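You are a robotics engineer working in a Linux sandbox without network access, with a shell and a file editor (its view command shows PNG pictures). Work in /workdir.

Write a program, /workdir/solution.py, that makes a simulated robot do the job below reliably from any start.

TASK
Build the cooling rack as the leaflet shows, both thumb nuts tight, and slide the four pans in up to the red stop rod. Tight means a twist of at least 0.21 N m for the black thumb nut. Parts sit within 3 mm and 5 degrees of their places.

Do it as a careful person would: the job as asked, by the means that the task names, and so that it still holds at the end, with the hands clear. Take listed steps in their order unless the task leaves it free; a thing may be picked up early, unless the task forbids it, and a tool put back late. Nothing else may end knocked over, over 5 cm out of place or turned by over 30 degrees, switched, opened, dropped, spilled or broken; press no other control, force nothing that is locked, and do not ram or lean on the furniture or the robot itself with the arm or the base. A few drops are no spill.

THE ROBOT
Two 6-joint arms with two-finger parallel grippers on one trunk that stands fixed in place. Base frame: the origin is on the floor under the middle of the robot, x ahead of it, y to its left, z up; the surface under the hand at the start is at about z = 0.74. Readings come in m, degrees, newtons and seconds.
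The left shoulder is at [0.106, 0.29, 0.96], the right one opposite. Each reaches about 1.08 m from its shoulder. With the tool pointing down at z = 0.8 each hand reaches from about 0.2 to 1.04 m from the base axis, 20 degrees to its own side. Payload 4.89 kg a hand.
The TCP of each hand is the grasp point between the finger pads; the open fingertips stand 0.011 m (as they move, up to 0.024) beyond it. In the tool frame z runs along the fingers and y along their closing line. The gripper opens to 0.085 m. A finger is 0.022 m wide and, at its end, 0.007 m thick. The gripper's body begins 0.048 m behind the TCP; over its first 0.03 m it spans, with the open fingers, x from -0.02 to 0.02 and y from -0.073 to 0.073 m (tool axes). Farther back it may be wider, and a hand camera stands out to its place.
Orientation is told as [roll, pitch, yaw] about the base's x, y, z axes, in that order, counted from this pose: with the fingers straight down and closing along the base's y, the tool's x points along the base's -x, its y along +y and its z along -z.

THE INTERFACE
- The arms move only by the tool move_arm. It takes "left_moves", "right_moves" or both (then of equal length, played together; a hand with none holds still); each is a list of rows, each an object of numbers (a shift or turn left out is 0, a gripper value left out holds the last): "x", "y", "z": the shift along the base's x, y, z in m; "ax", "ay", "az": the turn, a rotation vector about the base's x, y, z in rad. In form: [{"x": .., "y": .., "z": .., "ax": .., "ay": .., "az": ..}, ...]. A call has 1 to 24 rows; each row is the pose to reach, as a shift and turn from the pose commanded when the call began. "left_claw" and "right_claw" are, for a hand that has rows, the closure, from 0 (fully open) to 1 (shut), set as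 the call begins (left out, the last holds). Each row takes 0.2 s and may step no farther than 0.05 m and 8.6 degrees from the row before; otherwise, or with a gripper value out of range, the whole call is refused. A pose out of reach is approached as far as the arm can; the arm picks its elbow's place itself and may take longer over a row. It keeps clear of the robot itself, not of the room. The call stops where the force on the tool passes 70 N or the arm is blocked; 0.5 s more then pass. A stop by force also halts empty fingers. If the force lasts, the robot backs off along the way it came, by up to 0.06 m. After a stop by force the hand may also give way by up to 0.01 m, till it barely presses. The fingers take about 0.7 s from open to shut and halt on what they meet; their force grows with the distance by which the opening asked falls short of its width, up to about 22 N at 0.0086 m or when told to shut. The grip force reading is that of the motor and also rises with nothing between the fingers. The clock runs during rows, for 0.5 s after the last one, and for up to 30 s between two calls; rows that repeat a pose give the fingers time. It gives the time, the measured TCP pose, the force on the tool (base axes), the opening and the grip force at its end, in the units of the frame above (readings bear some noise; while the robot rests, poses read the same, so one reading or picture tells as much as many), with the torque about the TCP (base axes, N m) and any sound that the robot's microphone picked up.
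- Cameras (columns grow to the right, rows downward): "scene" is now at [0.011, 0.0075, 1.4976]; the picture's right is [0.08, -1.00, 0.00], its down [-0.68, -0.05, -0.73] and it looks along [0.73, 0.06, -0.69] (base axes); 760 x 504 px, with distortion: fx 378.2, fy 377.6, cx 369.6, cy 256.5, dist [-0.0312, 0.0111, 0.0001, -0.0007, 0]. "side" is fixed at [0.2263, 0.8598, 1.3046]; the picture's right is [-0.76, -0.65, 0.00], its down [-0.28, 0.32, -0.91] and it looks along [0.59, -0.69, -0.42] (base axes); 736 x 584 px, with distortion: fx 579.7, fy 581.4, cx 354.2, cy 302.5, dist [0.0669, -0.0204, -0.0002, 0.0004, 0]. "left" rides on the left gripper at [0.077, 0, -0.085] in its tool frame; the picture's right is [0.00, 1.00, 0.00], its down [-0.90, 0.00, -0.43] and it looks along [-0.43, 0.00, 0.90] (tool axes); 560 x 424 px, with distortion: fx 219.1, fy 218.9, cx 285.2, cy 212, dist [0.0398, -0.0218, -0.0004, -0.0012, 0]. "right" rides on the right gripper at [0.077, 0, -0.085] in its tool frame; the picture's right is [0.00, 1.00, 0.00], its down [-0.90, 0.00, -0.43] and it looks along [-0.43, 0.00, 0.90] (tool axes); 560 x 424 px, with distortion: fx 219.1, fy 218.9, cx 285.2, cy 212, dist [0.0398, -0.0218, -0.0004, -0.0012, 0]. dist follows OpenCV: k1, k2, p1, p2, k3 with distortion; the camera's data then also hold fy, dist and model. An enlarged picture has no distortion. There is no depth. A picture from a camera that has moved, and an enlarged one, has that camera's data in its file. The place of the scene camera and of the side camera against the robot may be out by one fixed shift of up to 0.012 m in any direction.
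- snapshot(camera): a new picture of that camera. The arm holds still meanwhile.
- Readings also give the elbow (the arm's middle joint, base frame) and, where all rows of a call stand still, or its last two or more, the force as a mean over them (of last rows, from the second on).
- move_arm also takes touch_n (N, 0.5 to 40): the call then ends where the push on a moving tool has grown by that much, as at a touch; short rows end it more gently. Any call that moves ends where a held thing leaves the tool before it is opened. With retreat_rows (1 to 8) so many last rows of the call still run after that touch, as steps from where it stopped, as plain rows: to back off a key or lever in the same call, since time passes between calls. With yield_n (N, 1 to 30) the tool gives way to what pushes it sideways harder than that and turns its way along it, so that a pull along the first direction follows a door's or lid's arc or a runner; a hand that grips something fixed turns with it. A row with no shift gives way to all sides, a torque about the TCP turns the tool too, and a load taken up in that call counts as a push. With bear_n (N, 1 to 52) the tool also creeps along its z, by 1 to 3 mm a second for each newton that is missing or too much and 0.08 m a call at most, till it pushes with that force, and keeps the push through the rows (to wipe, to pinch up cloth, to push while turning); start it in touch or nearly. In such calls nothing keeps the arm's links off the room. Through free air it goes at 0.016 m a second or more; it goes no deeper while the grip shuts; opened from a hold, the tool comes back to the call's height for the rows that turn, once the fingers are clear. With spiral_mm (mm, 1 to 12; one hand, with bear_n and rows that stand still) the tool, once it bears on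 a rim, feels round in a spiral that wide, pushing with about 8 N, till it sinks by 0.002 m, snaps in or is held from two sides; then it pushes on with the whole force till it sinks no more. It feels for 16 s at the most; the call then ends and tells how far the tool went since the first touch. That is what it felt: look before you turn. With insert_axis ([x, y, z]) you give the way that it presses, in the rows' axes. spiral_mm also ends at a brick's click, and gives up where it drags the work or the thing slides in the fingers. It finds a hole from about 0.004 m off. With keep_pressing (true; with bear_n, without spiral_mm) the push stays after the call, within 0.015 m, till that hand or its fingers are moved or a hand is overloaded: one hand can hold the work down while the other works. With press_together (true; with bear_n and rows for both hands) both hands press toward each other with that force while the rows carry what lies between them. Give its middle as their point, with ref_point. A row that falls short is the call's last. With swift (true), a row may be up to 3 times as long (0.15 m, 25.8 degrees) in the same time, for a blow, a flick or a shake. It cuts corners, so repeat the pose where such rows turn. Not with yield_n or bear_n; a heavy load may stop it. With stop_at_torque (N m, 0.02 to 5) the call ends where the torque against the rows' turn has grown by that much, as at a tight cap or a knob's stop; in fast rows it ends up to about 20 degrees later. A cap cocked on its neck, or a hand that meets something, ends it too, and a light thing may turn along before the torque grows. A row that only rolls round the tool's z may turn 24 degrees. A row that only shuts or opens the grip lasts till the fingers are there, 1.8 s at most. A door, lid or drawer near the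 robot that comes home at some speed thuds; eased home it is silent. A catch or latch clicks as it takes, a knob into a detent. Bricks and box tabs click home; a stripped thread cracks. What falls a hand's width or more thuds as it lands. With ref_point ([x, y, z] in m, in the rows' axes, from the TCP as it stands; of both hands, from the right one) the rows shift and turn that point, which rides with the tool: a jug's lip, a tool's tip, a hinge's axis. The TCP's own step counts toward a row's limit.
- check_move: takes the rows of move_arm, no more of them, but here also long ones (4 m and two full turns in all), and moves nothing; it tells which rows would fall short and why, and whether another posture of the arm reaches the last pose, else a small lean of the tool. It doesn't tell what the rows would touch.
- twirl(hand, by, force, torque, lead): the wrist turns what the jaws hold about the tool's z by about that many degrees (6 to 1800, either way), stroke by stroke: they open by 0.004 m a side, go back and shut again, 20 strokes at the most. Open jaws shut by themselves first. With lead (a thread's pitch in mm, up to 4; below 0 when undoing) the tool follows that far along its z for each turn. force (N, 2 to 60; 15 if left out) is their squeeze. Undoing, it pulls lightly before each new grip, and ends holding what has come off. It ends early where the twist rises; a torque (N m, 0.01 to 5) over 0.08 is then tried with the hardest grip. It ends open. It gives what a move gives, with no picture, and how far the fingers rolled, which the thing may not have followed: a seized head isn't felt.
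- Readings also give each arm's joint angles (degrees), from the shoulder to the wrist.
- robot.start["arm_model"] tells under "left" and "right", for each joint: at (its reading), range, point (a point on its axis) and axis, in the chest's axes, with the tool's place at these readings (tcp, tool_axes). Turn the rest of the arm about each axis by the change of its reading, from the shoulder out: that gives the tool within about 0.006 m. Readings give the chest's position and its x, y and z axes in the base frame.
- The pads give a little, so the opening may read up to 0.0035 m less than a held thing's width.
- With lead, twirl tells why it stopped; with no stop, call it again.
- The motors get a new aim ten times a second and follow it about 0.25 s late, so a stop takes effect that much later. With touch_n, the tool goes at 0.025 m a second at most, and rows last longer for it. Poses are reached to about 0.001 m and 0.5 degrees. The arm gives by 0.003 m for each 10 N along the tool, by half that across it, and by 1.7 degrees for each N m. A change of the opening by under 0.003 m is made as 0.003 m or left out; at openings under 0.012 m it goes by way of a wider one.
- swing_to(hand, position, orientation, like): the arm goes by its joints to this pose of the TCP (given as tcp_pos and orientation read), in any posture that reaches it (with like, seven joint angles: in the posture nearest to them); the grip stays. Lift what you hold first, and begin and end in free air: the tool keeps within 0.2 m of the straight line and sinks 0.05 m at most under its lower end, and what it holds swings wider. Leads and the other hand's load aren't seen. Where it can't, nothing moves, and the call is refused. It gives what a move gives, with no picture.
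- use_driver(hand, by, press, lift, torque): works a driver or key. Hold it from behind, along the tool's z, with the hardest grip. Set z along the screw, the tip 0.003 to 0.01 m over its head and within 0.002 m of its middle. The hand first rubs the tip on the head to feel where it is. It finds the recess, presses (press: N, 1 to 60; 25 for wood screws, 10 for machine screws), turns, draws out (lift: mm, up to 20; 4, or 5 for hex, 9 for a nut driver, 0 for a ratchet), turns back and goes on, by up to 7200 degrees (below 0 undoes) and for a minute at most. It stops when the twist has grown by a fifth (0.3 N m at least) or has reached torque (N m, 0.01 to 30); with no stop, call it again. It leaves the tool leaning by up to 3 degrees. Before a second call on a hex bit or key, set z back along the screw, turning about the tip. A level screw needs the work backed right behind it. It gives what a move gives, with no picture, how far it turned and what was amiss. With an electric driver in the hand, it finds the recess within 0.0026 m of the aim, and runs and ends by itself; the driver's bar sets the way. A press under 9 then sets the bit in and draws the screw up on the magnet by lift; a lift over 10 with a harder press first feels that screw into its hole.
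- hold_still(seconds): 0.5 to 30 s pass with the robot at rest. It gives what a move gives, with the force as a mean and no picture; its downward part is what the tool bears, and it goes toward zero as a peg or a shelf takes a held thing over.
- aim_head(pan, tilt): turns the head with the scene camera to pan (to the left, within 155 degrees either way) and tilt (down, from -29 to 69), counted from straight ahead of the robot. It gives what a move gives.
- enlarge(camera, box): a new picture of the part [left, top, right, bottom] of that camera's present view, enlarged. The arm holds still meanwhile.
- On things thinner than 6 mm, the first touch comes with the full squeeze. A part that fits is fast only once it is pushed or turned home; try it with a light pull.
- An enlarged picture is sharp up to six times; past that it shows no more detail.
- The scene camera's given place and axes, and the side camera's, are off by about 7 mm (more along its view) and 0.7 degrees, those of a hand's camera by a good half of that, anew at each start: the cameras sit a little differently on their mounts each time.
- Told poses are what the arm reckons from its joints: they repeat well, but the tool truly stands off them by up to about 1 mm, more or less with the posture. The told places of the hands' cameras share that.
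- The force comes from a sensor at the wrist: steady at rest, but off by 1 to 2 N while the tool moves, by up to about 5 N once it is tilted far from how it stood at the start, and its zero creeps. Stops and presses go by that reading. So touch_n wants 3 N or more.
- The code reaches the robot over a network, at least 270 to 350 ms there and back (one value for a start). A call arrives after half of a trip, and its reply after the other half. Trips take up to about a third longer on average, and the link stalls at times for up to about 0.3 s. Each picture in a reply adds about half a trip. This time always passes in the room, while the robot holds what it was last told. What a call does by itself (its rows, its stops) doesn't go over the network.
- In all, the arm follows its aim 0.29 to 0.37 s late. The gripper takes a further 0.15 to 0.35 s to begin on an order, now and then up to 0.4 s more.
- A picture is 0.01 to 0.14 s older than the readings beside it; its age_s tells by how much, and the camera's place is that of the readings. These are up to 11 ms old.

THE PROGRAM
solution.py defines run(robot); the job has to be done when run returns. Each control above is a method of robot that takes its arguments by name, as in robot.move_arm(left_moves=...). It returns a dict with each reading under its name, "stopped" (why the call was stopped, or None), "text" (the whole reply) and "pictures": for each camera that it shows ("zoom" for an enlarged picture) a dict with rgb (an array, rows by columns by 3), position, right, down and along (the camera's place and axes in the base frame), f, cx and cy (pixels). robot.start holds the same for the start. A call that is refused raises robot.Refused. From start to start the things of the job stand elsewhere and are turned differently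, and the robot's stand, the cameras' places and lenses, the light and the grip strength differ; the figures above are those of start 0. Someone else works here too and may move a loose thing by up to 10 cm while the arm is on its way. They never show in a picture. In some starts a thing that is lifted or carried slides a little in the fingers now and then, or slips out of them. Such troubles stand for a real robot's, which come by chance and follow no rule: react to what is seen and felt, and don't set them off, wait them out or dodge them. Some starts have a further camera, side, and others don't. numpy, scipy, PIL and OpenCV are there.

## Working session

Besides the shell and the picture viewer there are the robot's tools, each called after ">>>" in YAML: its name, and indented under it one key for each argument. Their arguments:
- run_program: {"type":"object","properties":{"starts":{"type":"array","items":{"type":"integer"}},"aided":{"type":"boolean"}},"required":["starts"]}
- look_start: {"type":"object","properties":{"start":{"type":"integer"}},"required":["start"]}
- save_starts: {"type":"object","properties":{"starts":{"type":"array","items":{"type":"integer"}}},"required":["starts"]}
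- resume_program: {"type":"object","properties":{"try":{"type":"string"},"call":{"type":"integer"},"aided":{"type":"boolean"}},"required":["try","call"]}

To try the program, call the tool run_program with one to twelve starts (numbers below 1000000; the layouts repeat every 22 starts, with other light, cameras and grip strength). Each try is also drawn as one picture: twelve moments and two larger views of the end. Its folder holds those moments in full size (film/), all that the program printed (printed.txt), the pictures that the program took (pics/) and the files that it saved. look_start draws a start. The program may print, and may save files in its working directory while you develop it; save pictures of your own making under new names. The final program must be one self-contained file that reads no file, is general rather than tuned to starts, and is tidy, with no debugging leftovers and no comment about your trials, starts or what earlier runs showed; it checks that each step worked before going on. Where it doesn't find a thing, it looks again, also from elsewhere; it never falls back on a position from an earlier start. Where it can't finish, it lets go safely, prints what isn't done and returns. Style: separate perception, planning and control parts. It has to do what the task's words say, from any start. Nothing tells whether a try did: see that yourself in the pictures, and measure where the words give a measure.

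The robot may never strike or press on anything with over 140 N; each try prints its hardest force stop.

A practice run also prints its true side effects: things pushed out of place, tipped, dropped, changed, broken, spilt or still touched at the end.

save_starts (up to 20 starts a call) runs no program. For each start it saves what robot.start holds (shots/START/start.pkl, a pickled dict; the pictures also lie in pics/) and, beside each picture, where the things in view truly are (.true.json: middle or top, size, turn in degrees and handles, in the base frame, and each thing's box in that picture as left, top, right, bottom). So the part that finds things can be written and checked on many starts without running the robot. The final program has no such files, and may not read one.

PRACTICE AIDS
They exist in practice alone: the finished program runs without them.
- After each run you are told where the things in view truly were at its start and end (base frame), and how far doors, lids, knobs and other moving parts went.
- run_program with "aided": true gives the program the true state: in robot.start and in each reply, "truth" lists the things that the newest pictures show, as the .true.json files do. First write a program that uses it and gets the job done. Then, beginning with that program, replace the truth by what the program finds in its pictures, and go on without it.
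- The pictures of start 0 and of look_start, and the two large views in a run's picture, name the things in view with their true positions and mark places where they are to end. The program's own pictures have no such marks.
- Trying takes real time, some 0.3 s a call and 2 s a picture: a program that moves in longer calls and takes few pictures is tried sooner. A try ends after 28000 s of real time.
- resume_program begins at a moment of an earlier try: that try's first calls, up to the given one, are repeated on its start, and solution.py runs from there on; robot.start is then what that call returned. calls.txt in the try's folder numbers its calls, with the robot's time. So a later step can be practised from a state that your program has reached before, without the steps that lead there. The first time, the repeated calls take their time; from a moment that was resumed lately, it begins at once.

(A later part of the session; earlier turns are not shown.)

```bash
cd /workdir && cat exp/inject.py exp/trace.py build.sh tr.sh ed.py
```

```text
# fault injection: opens the hand at a random moment of a carry
DROPS={'nut':4,'pan':3,'bar':1}
SKIP_TIGHTEN=True
def setup(robot):
    global RNG
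    RNG=np.random.default_rng(int(np.sum(robot.start['pictures']['scene']['rgb'],dtype=np.int64)))
_play=Rig.play
def play(s,hand,rows,opening=None,**o):
    h=JOB.handler.load(hand)
    if h and len(rows)>4 and not o and DROPS.get(h.part.kind,0)>0 and RNG.random()<(0.3 if len(rows)<8 else 0.75):
        DROPS[h.part.kind]-=1; k=int(RNG.integers(2,len(rows)+1))
        _play(s,hand,rows[:k]); rest=rows[k:k+2] or [rows[k-1]]
        _play(s,hand,rest,h.grasp.width+0.012); _play(s,hand,[rest[-1]]*2,0)
        print('DROP',h.part.kind,(place(s.tools[hand]@h.grip)*1000).astype(int)); return False
    return _play(s,hand,rows,opening,**o)
Rig.play=play
if SKIP_TIGHTEN: NutDriver.tighten=lambda s:0.0
import pickle, time, os, sys, traceback
np.set_printoptions(suppress=True,precision=2,linewidth=220)
RESUME=None
def setup(robot): pass
_out=open('trace.txt','w',buffering=1); _print=print
def T(*a): _print('[%d %.0fs]'%(Proxy.n,Proxy.t),*a,file=_out)
def print(*a): _print('[%d %.0fs]'%(Proxy.n,Proxy.t),*a) if not str(a[0]).endswith('in place.') else None; T('##',*a)
def mm(d): return np.concatenate([d[:3]*1000,np.degrees(d[3:])]).round(1)
class Proxy:
    n=0; t=0; truth=None
    def __init__(s,r): s.r=r; s.start=r.start; s.Refused=r.Refused
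    def __getattr__(s,name):
        def f(**k):
            Proxy.n+=1
            r=getattr(s.r,name)(**k); Proxy.t=r.get('t',Proxy.t)
            if name=='move_arm':
                h='left' if 'left_moves' in k else 'right'
                extra=[l[:110] for l in r['text'].split('\n') if not l.startswith(('t:','left_','right_','chest','head','left joints','right joints'))]
                T(' mv',h[0],len(k[h+'_moves']),{a:b for a,b in k.items() if not a.startswith(h)} or '',r[h+'_tcp_pos'],r[h+'_orientation'],'F',r[h+'_force'],'M',r[h+'_moment'],'w',r[h+'_width'],r[h+'_finger_force'],*extra)
            else: Proxy.truth=r.get('truth')
            return r
        return f
_view=Rig.view
def view(s,camera,picture):
    v=_view(s,camera,picture); v.n=Proxy.n
    os.makedirs('v',exist_ok=True)
    pickle.dump(dict(camera=camera,picture={**picture,'rgb':cv2.imencode('.png',picture['rgb'])[1]},mounts=dict(s.mounts),widths={h:s.width(h) for h in HANDS},state=state(JOB),truth=Proxy.truth),open('v/%d.pkl'%Proxy.n,'wb'))
    return v
Rig.view=view
def state(j):
    w=j.world; h=j.handler.hold
    return dict(n=Proxy.n,z=w.table_z,outline=w.table_outline,things=[(t.pose,(t.carrier if t.carrier in (None,IN_HAND) else w.things.index(t.carrier)),t.slot) for t in w.things],mounts=dict(j.rig.mounts),brackets=dict(j.rig.brackets),tools=dict(j.rig.tools),done=list(j.done),
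      hold=h and (h.hand,w.things.index(h.part),h.grip,tuple(h.grasp)))
def restore(j,s):
    w=j.world; Proxy.n=s['n']; w.table_z=s['z']; w.table_outline=s['outline']
    for t,(p,c,sl) in zip(w.things,s['things']): t.pose,t.carrier,t.slot,t.seen=p,(c if c in (None,IN_HAND) else w.things[c]),sl,p is not None
    j.rig.mounts.update(s['mounts']); j.rig.brackets.update(s['brackets']); j.rig.tools.update(s['tools']); j.done=s['done']
    h=s['hold']; j.handler.hold=h and Hold(h[0],w.things[h[1]],h[2],Grasp(*h[3]))
_fit=fit_pose; FITS=[]
def fit_pose(view,shape,guess,spread,screens=()):
    f=_fit(view,shape,guess,spread,screens); FITS.append(f); return f
def wrapm(cls,name,before=None,after=None):
    g=getattr(cls,name)
    def f(s,*a,**k):
        n=len(FITS); b=before(s,*a) if before else None
        try: r=g(s,*a,**k)
        except Setback: T(name,'raised',['%.2f/%d'%x[1:] for x in FITS[n:][-9:]]); raise
        if after: T(name,after(s,r,b,*a),' '.join('%.2f/%d'%x[1:] for x in FITS[n:][-9:]))
        return r
    setattr(cls,name,f)
wrapm(Handler,'locate',None,lambda s,r,b,h,p,g:(p.kind,None if r is None else mm(difference(g,r))))
wrapm(Handler,'regard',lambda s,*a:s.hold.grip,lambda s,r,b,*a:(s.hold.part.kind,'toolframe',mm(difference(np.eye(4),s.hold.grip@inverse(b))),(s.hold.bias*1000).round(1),'%.2f'%max(f.share for f in FITS[-11:])))
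wrapm(Handler,'rack_in',None,lambda s,r,b,*a:mm(difference(s.world.base.pose,r)))
wrapm(Handler,'misfit',None,lambda s,r,b,h,p,*a:(p.kind,mm(r)))
wrapm(Job,'calibrate_hand',None,lambda s,r,b,h:(h,mm(difference(np.eye(4),r)),mm(difference(np.eye(4),s.rig.mounts[h]))))
wrapm(Job,'survey',None,lambda s,r,b,*a:' '.join(t.kind[:2]+('X' if t.pose is None else str((t.middle*1000).astype(int))) for t in s.world.things if not t.carrier))
wrapm(Planner,'next_leg',None,lambda s,r,b,*a:r and (round(r[0],1),r[1].put.hand,r[1].put.index,r[1].put.station.kind))
wrapm(NutDriver,'pull_tight',None,lambda s,r,b:(r,s.turned))
wrapm(Job,'install',lambda s,seat:(T('=====',seat.name),pickle.dump(state(s),open('v/s%d.pkl'%Proxy.n,'wb'))))
wrapm(Survey,'fit_fallen',None,lambda s,r,b,v,p,g:(p.kind,len(g),(apply(r.pose,p.shape.bounds.mean(axis=0))*1000).astype(int),'tilt %.0f %.2f/%d'%(tilt_of(r.pose),r.share,r.count)))
def run(robot):
    global JOB
    t0=time.time(); p=Proxy(robot); os.makedirs('v',exist_ok=True)
    setup(robot)
    try:
        if RESUME:
            now=robot.start; p.start=pickle.load(open(os.path.dirname(RESUME)+'/start.pkl','rb')); JOB=Job(p); restore(JOB,pickle.load(open(RESUME,'rb')))
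            JOB.rig.readings=p.hold_still(seconds=0.5); JOB.clear_view=JOB.prepare=lambda:None
        else: JOB=Job(p)
        pickle.dump(p.start,open('v/start.pkl','wb'))
        JOB.perform()
    except Exception: _print(traceback.format_exc()[-1200:])
    _print('real %.0f cpu %.0f'%(time.time()-t0,time.process_time()))
#!/bin/bash
cd /workdir; python3 - "$@" <<'PY'
import sys,glob
parts=[open(f).read().strip('\n') for f in sorted(glob.glob('src/0*.py'))+sys.argv[1:]]
open('solution.py','w').write('\n\n\n'.join(parts)+'\n')
open('lib.py','w').write('\n\n\n'.join(open(f).read().strip('\n') for f in sorted(glob.glob('src/0*.py')))+'\n')
PY
python3 -c "import solution"
#!/bin/bash
# tr.sh run from to : compact trace lines
awk -v a=$2 -v b=$3 '{n=substr($1,2)+0} n>=a&&n<=b' /workdir/runs/$1/trace.txt | sed -E "s/ (left|right) joints allow[^]]*\]//g; s/ [01]\.[0-9]{2}\/[0-9]+( [01]\.[0-9]{2}\/[0-9]+){4,}//; s/array//g; s/np.float64//g; s/ +/ /g; s/,//g; s/'//g; s/ \((left|right) hand\)//" | grep -E "${4:-.}" | cut -c1-${5:-190}
def sub(p,*pairs):
    import glob
    p=glob.glob('/workdir/src/%s*'%p)[0] if len(p)==2 else p
    s=open(p).read()
    for a,b in zip(pairs[::2],pairs[1::2]):
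        assert a in s,(p,a); s=s.replace(a,b)
    open(p,'w').write(s)
def cut(p,a,b,new):
    import glob
    p=glob.glob('/workdir/src/%s*'%p)[0] if len(p)==2 else p
    s=open(p).read(); i=s.index(a); j=s.index(b,i+1) if b else len(s)
    open(p,'w').write(s[:i]+new+s[j:])
```

```bash
cd /workdir && cat src/00* src/01* src/02*
```

```text
"""Builds the cooling rack of the leaflet and slides the four pans in."""
import contextlib
import copy
import itertools
import math
from collections import namedtuple
from functools import cached_property, partial

import cv2
import numpy as np
from scipy import ndimage
from scipy.optimize import least_squares
from scipy.spatial.distance import cdist
from scipy.spatial.transform import Rotation

# ======================================================================================
# Geometry: poses are 4 x 4 matrices, lengths are in metres, angles in degrees
# ======================================================================================

X, Y, Z = np.eye(3)
TOOL_DOWN = np.diag([-1.0, 1.0, -1.0, 1.0])


def unit(v):
    v = np.asarray(v, float)
    return v / np.maximum(np.linalg.norm(v, axis=-1, keepdims=True), 1e-12)


def norm(v):
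    return float(np.linalg.norm(v))


def dots(a, b):
    return np.sum(a * b, axis=-1)


def wrap(angle, period=360.0):
    return (angle + period / 2) % period - period / 2


def make_pose(rotation, position):
    pose = np.eye(4)
    pose[:3, :3], pose[:3, 3] = rotation, position
    return pose


def shift(x=0.0, y=0.0, z=0.0):
    return make_pose(np.eye(3), (x, y, z))


def turn(axis, angle):
    return make_pose(cv2.Rodrigues(unit(axis) * math.radians(angle))[0], 0.0)


def flat_pose(x, y, z, yaw=0.0):
    return shift(x, y, z) @ turn(Z, yaw)


def inverse(pose):
    return make_pose(pose[:3, :3].T, -pose[:3, :3].T @ pose[:3, 3])


def apply(pose, points):
    return np.asarray(points, float) @ pose[:3, :3].T + pose[:3, 3]


def apply_each(poses, points):
    return points @ poses[:, :3, :3].transpose(0, 2, 1) + poses[:, None, :3, 3]


def place(pose):
    return pose[:3, 3].copy()


def bearing(v):
    return math.degrees(math.atan2(v[1], v[0]))


def yaw_of(pose):
    return bearing(pose[:, 0])


def tilt_of(pose):
    return math.degrees(math.acos(np.clip(pose[2, 2], -1, 1)))


def nudged(pose, step):
    """The pose shifted by step[:3] and turned about its origin by the rotation vector step[3:]."""
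    rotation = cv2.Rodrigues(np.asarray(step[3:], float))[0]
    return make_pose(rotation @ pose[:3, :3], pose[:3, 3] + step[:3])


def difference(start, goal):
    """The step for which nudged(start, step) is the goal."""
    rotation = Rotation.from_matrix(goal[:3, :3] @ start[:3, :3].T).as_rotvec()
    return np.concatenate([goal[:3, 3] - start[:3, 3], rotation])


def gap(a, b):
    """Distance and angle between two poses."""
    step = difference(a, b)
    return norm(step[:3]), math.degrees(norm(step[3:]))


def close(a, b, distance, angle):
    return bool(np.all(np.less(gap(a, b), (distance, angle))))


def between(start, goal, step_m, step_deg):
    """Evenly spaced poses from just after the start up to the goal."""
    step = difference(start, goal)
    count = max(1, math.ceil(max(norm(step[:3]) / step_m, math.degrees(norm(step[3:])) / step_deg)))
    return [nudged(start, step * (k + 1) / count) for k in range(count)]


def tool_pose(position, heading=0.0, lean=0.0, roll=0.0):
    """Fingers point down, swung up by lean toward the heading; at roll 0 the camera trails them."""
    return shift(*position) @ turn(Z, heading) @ turn(Y, -lean) @ turn(Z, roll) @ TOOL_DOWN
# ======================================================================================
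# Models, part 1: the kit's parts and their places in the rack
# ======================================================================================

def spokes(count):
    angles = np.arange(count) * 2 * math.pi / count
    return np.column_stack([np.cos(angles), np.sin(angles), np.zeros(count)])


def box_corners(box):
    return np.array(list(itertools.product(*np.transpose(box))))


def extent(shape, *poses):
    """The corners of a shape's bounds at each of the poses."""
    return np.vstack([apply(pose, box_corners(shape.bounds)) for pose in poses])


def box_distance(box, points):
    """Distance of points from a box (low and high corner); below zero inside it."""
    outside = np.array([np.maximum(box[0, k] - points[..., k], points[..., k] - box[1, k]) for k in range(3)])
    return np.sqrt(np.sum(np.maximum(outside, 0) ** 2, axis=0)) + np.minimum(outside.max(axis=0), 0)


class Shape:
    """Edges and hulls to look for in a picture, blocks that hide what lies behind them, solids to keep clear of."""

    def __init__(self, spacing=0.004):
        self.spacing = spacing
        self.points, self.tangents = np.zeros((0, 3)), np.zeros((0, 3))
        self.blocks, self.solids, self.hulls, self.posts = [], [], [], []

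    def _add(self, points, tangents):
        self.points = np.vstack([self.points, points])
        self.tangents = np.vstack([self.tangents, np.broadcast_to(tangents, points.shape)])
        return self

    def _spread(self, length):
        count = max(1, round(length / self.spacing))
        return (np.arange(count)[:, None] + 0.5) / count

    def line(self, a, b):
        a, b = np.array(a, float), np.array(b, float)
        return self._add(a + self._spread(norm(b - a)) * (b - a), unit(b - a))

    def loop(self, corners, z):
        for a, b in zip(corners, np.roll(corners, 1, axis=0)):
            self.line((*a, z), (*b, z))
        return self

    def circle(self, x, y, z, radius, count=20):
        return self._add((x, y, z) + radius * spokes(count), np.cross(Z, spokes(count)))

    def solid(self, xs, ys, zs):
        self.solids.append(np.sort([xs, ys, zs], axis=1).T)
        self.hulls.append(box_corners(self.solids[-1]))
        return self

    def block(self, xs, ys, zs):
        self.blocks.append(self.solid(xs, ys, zs).solids[-1])
        return self

    def box(self, xs, ys, zs, lower_edges=True):
        corners = [(xs[0], ys[0]), (xs[1], ys[0]), (xs[1], ys[1]), (xs[0], ys[1])]
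        self.loop(corners, zs[1])
        if lower_edges:
            self.loop(corners, zs[0])
        for corner in corners:
            self.line((*corner, zs[0]), (*corner, zs[1]))
        return self.block(xs, ys, zs)

    def drum(self, x, y, zs, radius):
        """An upright cylinder, of which no edges are looked for."""
        angles = np.radians((10, 27, 45, 63, 80) if radius > 0.01 else (45,))
        for dx, dy in 0.99 * radius * np.column_stack([np.cos(angles), np.sin(angles)]):
            self.blocks.append(np.array([(x - dx, y - dy, zs[0]), (x + dx, y + dy, zs[1])]))
        self.solids.append(np.array([(x - radius, y - radius, zs[0]), (x + radius, y + radius, zs[1])]))
        self.hulls.append(np.vstack([(x, y, z) + radius * spokes(12) for z in zs]))
        return self

    def post(self, x, y, zs, radius):
        """An upright cylinder, of which the two flanks show."""
        self.posts.append(((x, y, zs[0]) + self._spread(zs[1] - zs[0]) * (zs[1] - zs[0]) * Z, radius))
        return self.drum(x, y, zs, radius)

    def include(self, other, pose):
        """Adds another shape, which stands upright and square in this one's axes."""
        self.posts += [(apply(pose, axis), radius) for axis, radius in other.posts]
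        self.blocks += [np.sort(apply(pose, box), axis=0) for box in other.blocks]
        self.solids += [np.sort(apply(pose, box), axis=0) for box in other.solids]
        self.hulls += [apply(pose, hull) for hull in other.hulls]
        return self._add(apply(pose, other.points), other.tangents @ pose[:3, :3].T)

    @cached_property
    def bounds(self):
        corners = np.vstack(self.solids)
        return np.array([corners.min(axis=0), corners.max(axis=0)])

    @cached_property
    def skin(self):
        """Points spread thinly over the solids."""
        points = np.vstack([list(itertools.product(*(np.linspace(a, b, 2 + int((b - a) / 0.02)) for a, b in box.T)))
                            for box in self.solids])
        return points[np.unique(np.floor(points / 0.008), axis=0, return_index=True)[1]]

    def edges(self, eye):
        """Points and directions of all edges, as seen from an eye in the shape's own axes."""
        points, tangents = [self.points], [self.tangents]
        for axis, radius in self.posts:
            aside = radius * unit(np.cross(Z, eye - axis[0]))
            points += [axis + aside, axis - aside]
            tangents.append(np.tile(Z, (2 * len(axis), 1)))
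        return np.vstack(points), np.vstack(tangents)

    def hides(self, pose, eye, points):
        """Which of the points this shape, standing at the pose, hides from the eye."""
        back = inverse(pose)
        points = np.ascontiguousarray(apply(back, points).T)
        rays = apply(back, eye)[:, None] - points
        rays = 1 / np.where(np.abs(rays) < 1e-9, 1e-9, rays)

        def pierced(box):
            a, b = (box[0, :, None] + 1e-4 - points) * rays, (box[1, :, None] - 1e-4 - points) * rays
            enter, leave = np.minimum(a, b).max(axis=0), np.maximum(a, b).min(axis=0)
            return (enter < leave) & (leave > 0) & (enter < 1)

        hidden = pierced(self.bounds)
        return np.any([pierced(box) for box in self.blocks], axis=0) if hidden.any() else hidden

    def distance(self, pose, points, reach):
        """How far the points are from the solids; beyond `reach` it is only a lower bound."""
        points = apply(inverse(pose), points)
        distances = box_distance(self.bounds, points)
        near = distances < reach
        if near.any():
            distances[near] = np.min([box_distance(box, points[near]) for box in self.solids], axis=0)
        return distances


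TABLE_HEIGHT = 0.74
BASE_HEIGHT, HOLDER_HEIGHT = 0.020, 0.022
PEG_LENGTH, PEG_RADIUS = 0.015, 0.0045
FRAME_TOP, STUD_TOP = 0.185, 0.205
LEDGE_TOPS = [0.030 + 0.038 * level for level in range(4)]
ROD_TOP, ROD_RADIUS = 0.168, 0.00587
BAR_PLATE, BAR_TOP = 0.008, 0.028
NUT_HEIGHT, NUT_RADIUS = 0.014, 0.01413
THREAD_LENGTH, THREAD_PITCH = 0.007, 0.0012
PAN_HEIGHT = 0.020
LEAFLET_HALF, LEAFLET_TOP = 0.213, np.array([0.151, 0.0, 0.264])


def rounded_corners(half_x, half_y, radius):
    signs = [(1, 1), (-1, 1), (-1, -1), (1, -1)]
    return [(sx * (half_x - radius) + radius * math.cos(angle), sy * (half_y - radius) + radius * math.sin(angle))
            for k, (sx, sy) in enumerate(signs) for angle in (k + np.arange(4) / 3) * math.pi / 2]


def base_shape():
    """Origin in the middle of the top face; the rod's hole lies toward +x."""
    shape = Shape().box((-0.082, 0.082), (-0.125, 0.125), (-BASE_HEIGHT, 0), lower_edges=False)
    for x, y in [(-0.06, 0.1), (-0.06, -0.1), (0.04, 0.1), (0.04, -0.1), (0.063, 0.0)]:
        shape.circle(x, y, 0, 0.005)
    return shape


def frame_shape():
    """Origin under the foot plate, midway between the pegs; the ledges point toward -y."""
    shape = Shape().box((-0.065, 0.065), (-0.022, 0.012), (0, 0.004))
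    shape.box((-0.0548, 0.0548), (-0.0058, 0.0058), (0.1733, FRAME_TOP)).post(0, 0, (FRAME_TOP, STUD_TOP), 0.0028)
    for x in (-0.05, 0.05):
        shape.block((x - 0.0049, x + 0.0049), (-0.0049, 0.0049), (0.004, 0.1733))
        shape.drum(x, 0, (-PEG_LENGTH, 0), PEG_RADIUS)
        for dx, dy in itertools.product((-0.0049, 0.0049), repeat=2):
            shape.line((x + dx, dy, 0.004), (x + dx, dy, 0.1733))
    for z in LEDGE_TOPS:
        shape.box((-0.065, 0.065), (-0.0242, -0.0025), (z - 0.0025, z))
        shape.box((-0.045, 0.045), (-0.005, -0.0025), (z, z + 0.012), lower_edges=False)
    return shape


def rod_shape():
    """Origin under the collar."""
    shape = Shape().post(0, 0, (0.004, ROD_TOP), ROD_RADIUS)
    shape.circle(0, 0, 0.004, 0.013, 40).circle(0, 0, ROD_TOP, ROD_RADIUS, 32)
    return shape.drum(0, 0, (0, 0.004), 0.013).drum(0, 0, (-PEG_LENGTH, 0), PEG_RADIUS)


def bar_shape():
    """Origin in the middle of the underside; the bar runs along y."""
    shape = Shape().box((-0.014, 0.014), (-0.116, 0.116), (0, BAR_PLATE))
    shape.block((-0.008, 0.008), (-0.045, 0.045), (BAR_PLATE, BAR_TOP))
    return shape.circle(0, 0.1, BAR_PLATE, 0.0037).circle(0, -0.1, BAR_PLATE, 0.0037)


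def nut_shape():
    """Origin in the middle of the boss on its underside."""
    shape = Shape(0.0015).post(0, 0, (0.003, NUT_HEIGHT), NUT_RADIUS).drum(0, 0, (0, 0.003), 0.007)
    for z, radius, count in ((NUT_HEIGHT, NUT_RADIUS, 48), (NUT_HEIGHT, 0.0033, 24),
                             (0.003, NUT_RADIUS, 48), (0, 0.007, 32), (0, 0.0033, 24)):
        shape.circle(0, 0, z, radius, count)
    return shape


def pan_shape():
    """Origin in the middle of the underside; the long sides run along y."""
    shape = Shape().loop(rounded_corners(0.065, 0.092, 0.020), PAN_HEIGHT)
    shape.loop(rounded_corners(0.059, 0.086, 0.016), PAN_HEIGHT).loop(rounded_corners(0.051, 0.078, 0.012), 0.0018)
    for side in (-1, 1):
        shape.block((side * 0.059, side * 0.062), (-0.084, 0.084), (0, PAN_HEIGHT))
        shape.block((-0.057, 0.057), (side * 0.086, side * 0.089), (0, PAN_HEIGHT))
        shape.solid((side * 0.059, side * 0.065), (-0.08, 0.08), (0.017, PAN_HEIGHT))
        shape.solid((-0.053, 0.053), (side * 0.086, side * 0.092), (0.017, PAN_HEIGHT))
    return shape.block((-0.057, 0.057), (-0.084, 0.084), (0, 0.0018))


def holder_shape():
    """Origin in the middle of the top face; the rod's end lies toward -x."""
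    return Shape().box((-0.11, 0.11), (-0.055, 0.055), (-HOLDER_HEIGHT, 0), lower_edges=False)


def leaflet_shape():
    """Origin in the middle of the lower edge; the sheet leans back toward +x."""
    shape, aside = Shape(0.01), LEAFLET_HALF * Y
    corners = [aside, -aside, LEAFLET_TOP - aside, LEAFLET_TOP + aside]
    for a, b in zip(corners, np.roll(corners, 1, axis=0)):
        shape.line(a, b)
    depth, _, height = LEAFLET_TOP
    for k in range(12):
        shape.solid((depth * k / 12, depth), (-LEAFLET_HALF, LEAFLET_HALF), (0, height * (k + 1) / 12))
    return shape.block((depth * 0.95, depth), (0.01 - LEAFLET_HALF, LEAFLET_HALF - 0.01), (0, height * 0.9))


SHAPES = {"base": base_shape(), "frame": frame_shape(), "rod": rod_shape(), "bar": bar_shape(), "nut": nut_shape(),
          "pan": pan_shape(), "holder": holder_shape(), "leaflet": leaflet_shape()}

Seat = namedtuple("Seat", "name kind colour pose")

# The leaflet's steps in their order; the poses are in the base's axes.
SEATS = [Seat("left side frame", "frame", "dark", shift(-0.01, 0.1)),
         Seat("right side frame", "frame", "dark", shift(-0.01, -0.1) @ turn(Z, 180)),
         Seat("stop rod", "rod", "red", shift(0.063)),
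         Seat("top bar", "bar", "wood", shift(-0.01, 0, FRAME_TOP)),
         Seat("right thumb nut", "nut", "dark", shift(-0.01, -0.1, FRAME_TOP + BAR_PLATE)),
         Seat("left thumb nut", "nut", "dark", shift(-0.01, 0.1, FRAME_TOP + BAR_PLATE)),
         Seat("lower black pan", "pan", "dark", shift(-0.0088, 0, LEDGE_TOPS[0])),
         Seat("lower silver pan", "pan", "pale", shift(-0.0088, 0, LEDGE_TOPS[1])),
         Seat("upper black pan", "pan", "dark", shift(-0.0088, 0, LEDGE_TOPS[2])),
         Seat("upper silver pan", "pan", "pale", shift(-0.0088, 0, LEDGE_TOPS[3]))]

HOLDER_SLOTS = {"frame": [shift(0.035, -0.03), shift(0.035, 0.03)], "rod": [shift(-0.085, -0.005)]}
IN_HAND = "in hand"


class Thing:
    """Something on the table. Its pose is None while it is not known; `hints` are then poses worth a look.

    A part's `carrier` is the holder or the base, in which it then has a `slot`, or IN_HAND, or None if it is loose.
    """

    def __init__(self, kind, colour):
        self.kind, self.colour, self.shape = kind, colour, SHAPES[kind]
        self.pose, self.seen, self.hints = None, False, []
        self.carrier, self.slot = None, None

    @property
    def middle(self):
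        return apply(self.pose, self.shape.bounds.mean(axis=0))


class World:
    """All that is known about the table and the things on it."""

    def __init__(self):
        self.table_z, self.table_outline = TABLE_HEIGHT, None
        self.base, self.holder, self.leaflet = Thing("base", "blue"), Thing("holder", "wood"), Thing("leaflet", "pale")
        self.parts = [Thing(seat.kind, seat.colour) for seat in SEATS]
        self.things = [self.leaflet, self.base, self.holder, *self.parts]
        for kind, slots in HOLDER_SLOTS.items():
            for part, slot in zip((part for part in self.parts if part.kind == kind), slots):
                part.carrier, part.slot = self.holder, slot

    def riders(self, carrier):
        return [part for part in self.parts if part.carrier is carrier]

    def spare_parts(self, seat):
        """The parts that would suit the seat and are not in the rack yet."""
        return [part for part in self.parts
                if part.carrier is not self.base and (part.kind, part.colour) == (seat.kind, seat.colour)]

    def obstacles(self, *left_out):
        return [(thing.shape, thing.pose) for thing in self.things if thing.pose is not None and thing not in left_out]

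    def surroundings(self, thing):
        return self.obstacles(thing, *self.riders(thing))

    def whole_shape(self, thing):
        """A thing and all that stands on it, as one shape."""
        shape = Shape().include(thing.shape, np.eye(4))
        for part in self.riders(thing):
            shape.include(part.shape, part.slot)
        return shape

    def put(self, thing, pose, seen=True):
        thing.pose, thing.seen = pose, seen and pose is not None
        for part in self.riders(thing):
            self.put(part, None if pose is None else pose @ part.slot, seen)

    def lose(self, part, *hints):
        part.carrier, part.hints = None, list(hints)
        self.put(part, None)

    def ground(self, points, left_out):
        """The height of the table, or of the low things on it, under each point."""
        heights = np.full(len(points), self.table_z)
        for shape, pose in self.obstacles(left_out):
            flat = apply(inverse(pose), points)[:, :2]
            for low, high in shape.solids:
                if tilt_of(pose) < 10 and pose[2, 3] + high[2] < self.table_z + 0.035:
                    over = np.all((flat > low[:2]) & (flat < high[:2]), axis=1)
                    heights[over] = np.maximum(heights[over], pose[2, 3] + high[2])
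        return heights

    def from_edge(self, point):
        """How far a point lies inside the table's outline."""
        return cv2.pointPolygonTest(self.table_outline, (float(point[0]), float(point[1])), True)
# ======================================================================================
# Models, part 2: the robot's hands and arms
# ======================================================================================

HANDS = ("left", "right")
SIDE = {"left": 1, "right": -1}
OTHER = {"left": "right", "right": "left"}
WIDEST_OPENING = 0.085
CAMERA_PLACE = np.array([0.077, 0.0, -0.085])


def tip_reach(opening):
    """How far the fingertips stand beyond the TCP; the fingers swing on links of 57 mm."""
    return 0.024 - 0.057 + math.sqrt(0.057 ** 2 - (opening / 2 - 0.006) ** 2)


def hand_balls(opening):
    """Balls (x, y, z, radius) that fill the hand, in the tool's axes."""
    pad, tip = opening / 2, tip_reach(opening)
    finger = [(x, pad + out, tip - back, radius)
              for xs, out, back, radius in [((-0.0075, 0, 0.0075), 0.0035, 0.0035, 0.004),
                                            ((-0.006, 0.006), 0.004, 0.012, 0.005),
                                            ((-0.005, 0.005), 0.007, 0.022, 0.007),
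                                            ((-0.003, 0.003), 0.011, 0.036, 0.011),
                                            ((0,), 0.019, 0.052, 0.017)] for x in xs]
    finger += [(0, pad / 2 + 0.038, -0.053, 0.018), (0, 0.053, -0.078, 0.02), (0, 0.02, -0.07, 0.024)]
    body = [(0, 0, z, 0.042) for z in (-0.115, -0.15, -0.19, -0.23, -0.26)]
    camera = [(0.082, 0, -0.096, 0.021), (0.053, 0, -0.11, 0.014), (-0.046, 0, -0.105, 0.02)]
    return np.array(finger + [(x, -y, z, radius) for x, y, z, radius in finger] + body + camera)


def hand_screen(opening):
    """The hand as something that blocks a camera's view, in the tool's axes."""
    pad, tip = opening / 2, tip_reach(opening)
    shape = Shape().block((-0.021, 0.021), (-0.075, 0.075), (-0.08, -0.04)).block((-0.044, 0.044), (-0.044, 0.044), (-0.3, -0.075))
    for side in (-1, 1):
        for half, inner, outer, back, front in ((0.0125, -0.001, 0.01, 0.02, -0.002), (0.015, -0.001, 0.024, 0.045, 0.015),
                                                (0.021, 0.002, 0.05, 0.07, 0.035)):
            shape.block((-half, half), (side * (pad + inner), side * (pad + outer)), (tip - back, tip - front))
    return shape


Posture = namedtuple("Posture", "ease spin links")


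class Arm:
    """One arm with its elbow up: a pan joint, three parallel hinges, a wrist bend and the tool's spin."""

    LINK_RADIUS = 0.055

    def __init__(self, hand, start):
        model = start["arm_model"][hand]
        pan, shoulder, _, elbow, wrist, knuckle, _ = np.array(model["point"])
        hinge, spin_axis = np.array(model["axis"])[[1, 6]]
        to_tcp = model["tcp"] - knuckle
        self.root = pan + start["chest position"]
        self.upper, self.fore = norm(np.cross(elbow - shoulder, hinge)), norm(np.cross(wrist - elbow, hinge))
        self.aside = float((knuckle - pan) @ hinge)
        self.knuckle, self.tool = norm(np.cross(to_tcp, spin_axis)), abs(float(to_tcp @ spin_axis))
        self.limits = np.array(model["range"])

    def posture(self, poses):
        """For an array of tool poses: degrees to spare at the tightest joint, the spin, and balls along the links."""
        pointing, back = poses[:, :3, 2], -poses[:, :3, 0]
        flange = poses[:, :3, 3] - self.tool * pointing - self.root
        pan = np.arctan2(flange[:, 1], flange[:, 0]) - np.arcsin(
            np.clip(self.aside / np.linalg.norm(flange[:, :2], axis=1), -1, 1))
        ahead = np.column_stack([np.cos(pan), np.sin(pan), np.zeros(len(pan))])
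        hinge = np.cross(Z, ahead)
        bend_axis = unit(np.cross(pointing, hinge))
        knuckle = flange - self.knuckle * bend_axis
        out, up = dots(knuckle, ahead), knuckle[:, 2]
        fold = np.arccos(np.clip((out ** 2 + up ** 2 - self.upper ** 2 - self.fore ** 2)
                                 / (2 * self.upper * self.fore), -1, 1))
        lift = np.arctan2(out, up) - np.arctan2(self.fore * np.sin(fold), self.upper + self.fore * np.cos(fold))
        nod = lift + fold + np.arctan2(bend_axis[:, 2], dots(bend_axis, ahead))
        bend = np.arccos(np.clip(dots(pointing, hinge), -1, 1))
        spin = np.arctan2(dots(np.cross(bend_axis, back), pointing), dots(bend_axis, back))
        joints, limits = np.degrees([pan, lift, fold, nod, bend, spin]).T, self.limits[[0, 1, 3, 4, 5, 6]]
        ease = np.minimum(joints - limits[:, 0], limits[:, 1] - joints).min(axis=1)
        ease = np.minimum(ease, joints[:, 4] - 10)
        elbow = self.upper * (np.sin(lift)[:, None] * ahead + np.cos(lift)[:, None] * Z)
        wrist = knuckle - self.aside * hinge
        links = [knuckle, (knuckle + wrist) / 2, elbow + self.aside * hinge,
                 *(wrist + share * (elbow - wrist) for share in np.linspace(0, 1, 6))]
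        return Posture(ease, joints[:, 5], np.stack(links, axis=1) + self.root)

    def balls(self, poses, links, opening):
        """Centres (for each pose) and radii of balls that fill the hand and the arm."""
        hand = hand_balls(opening)
        return (np.concatenate([apply_each(poses, hand[:, :3]), links], axis=1),
                np.concatenate([hand[:, 3], np.full(links.shape[1], self.LINK_RADIUS)]))
```

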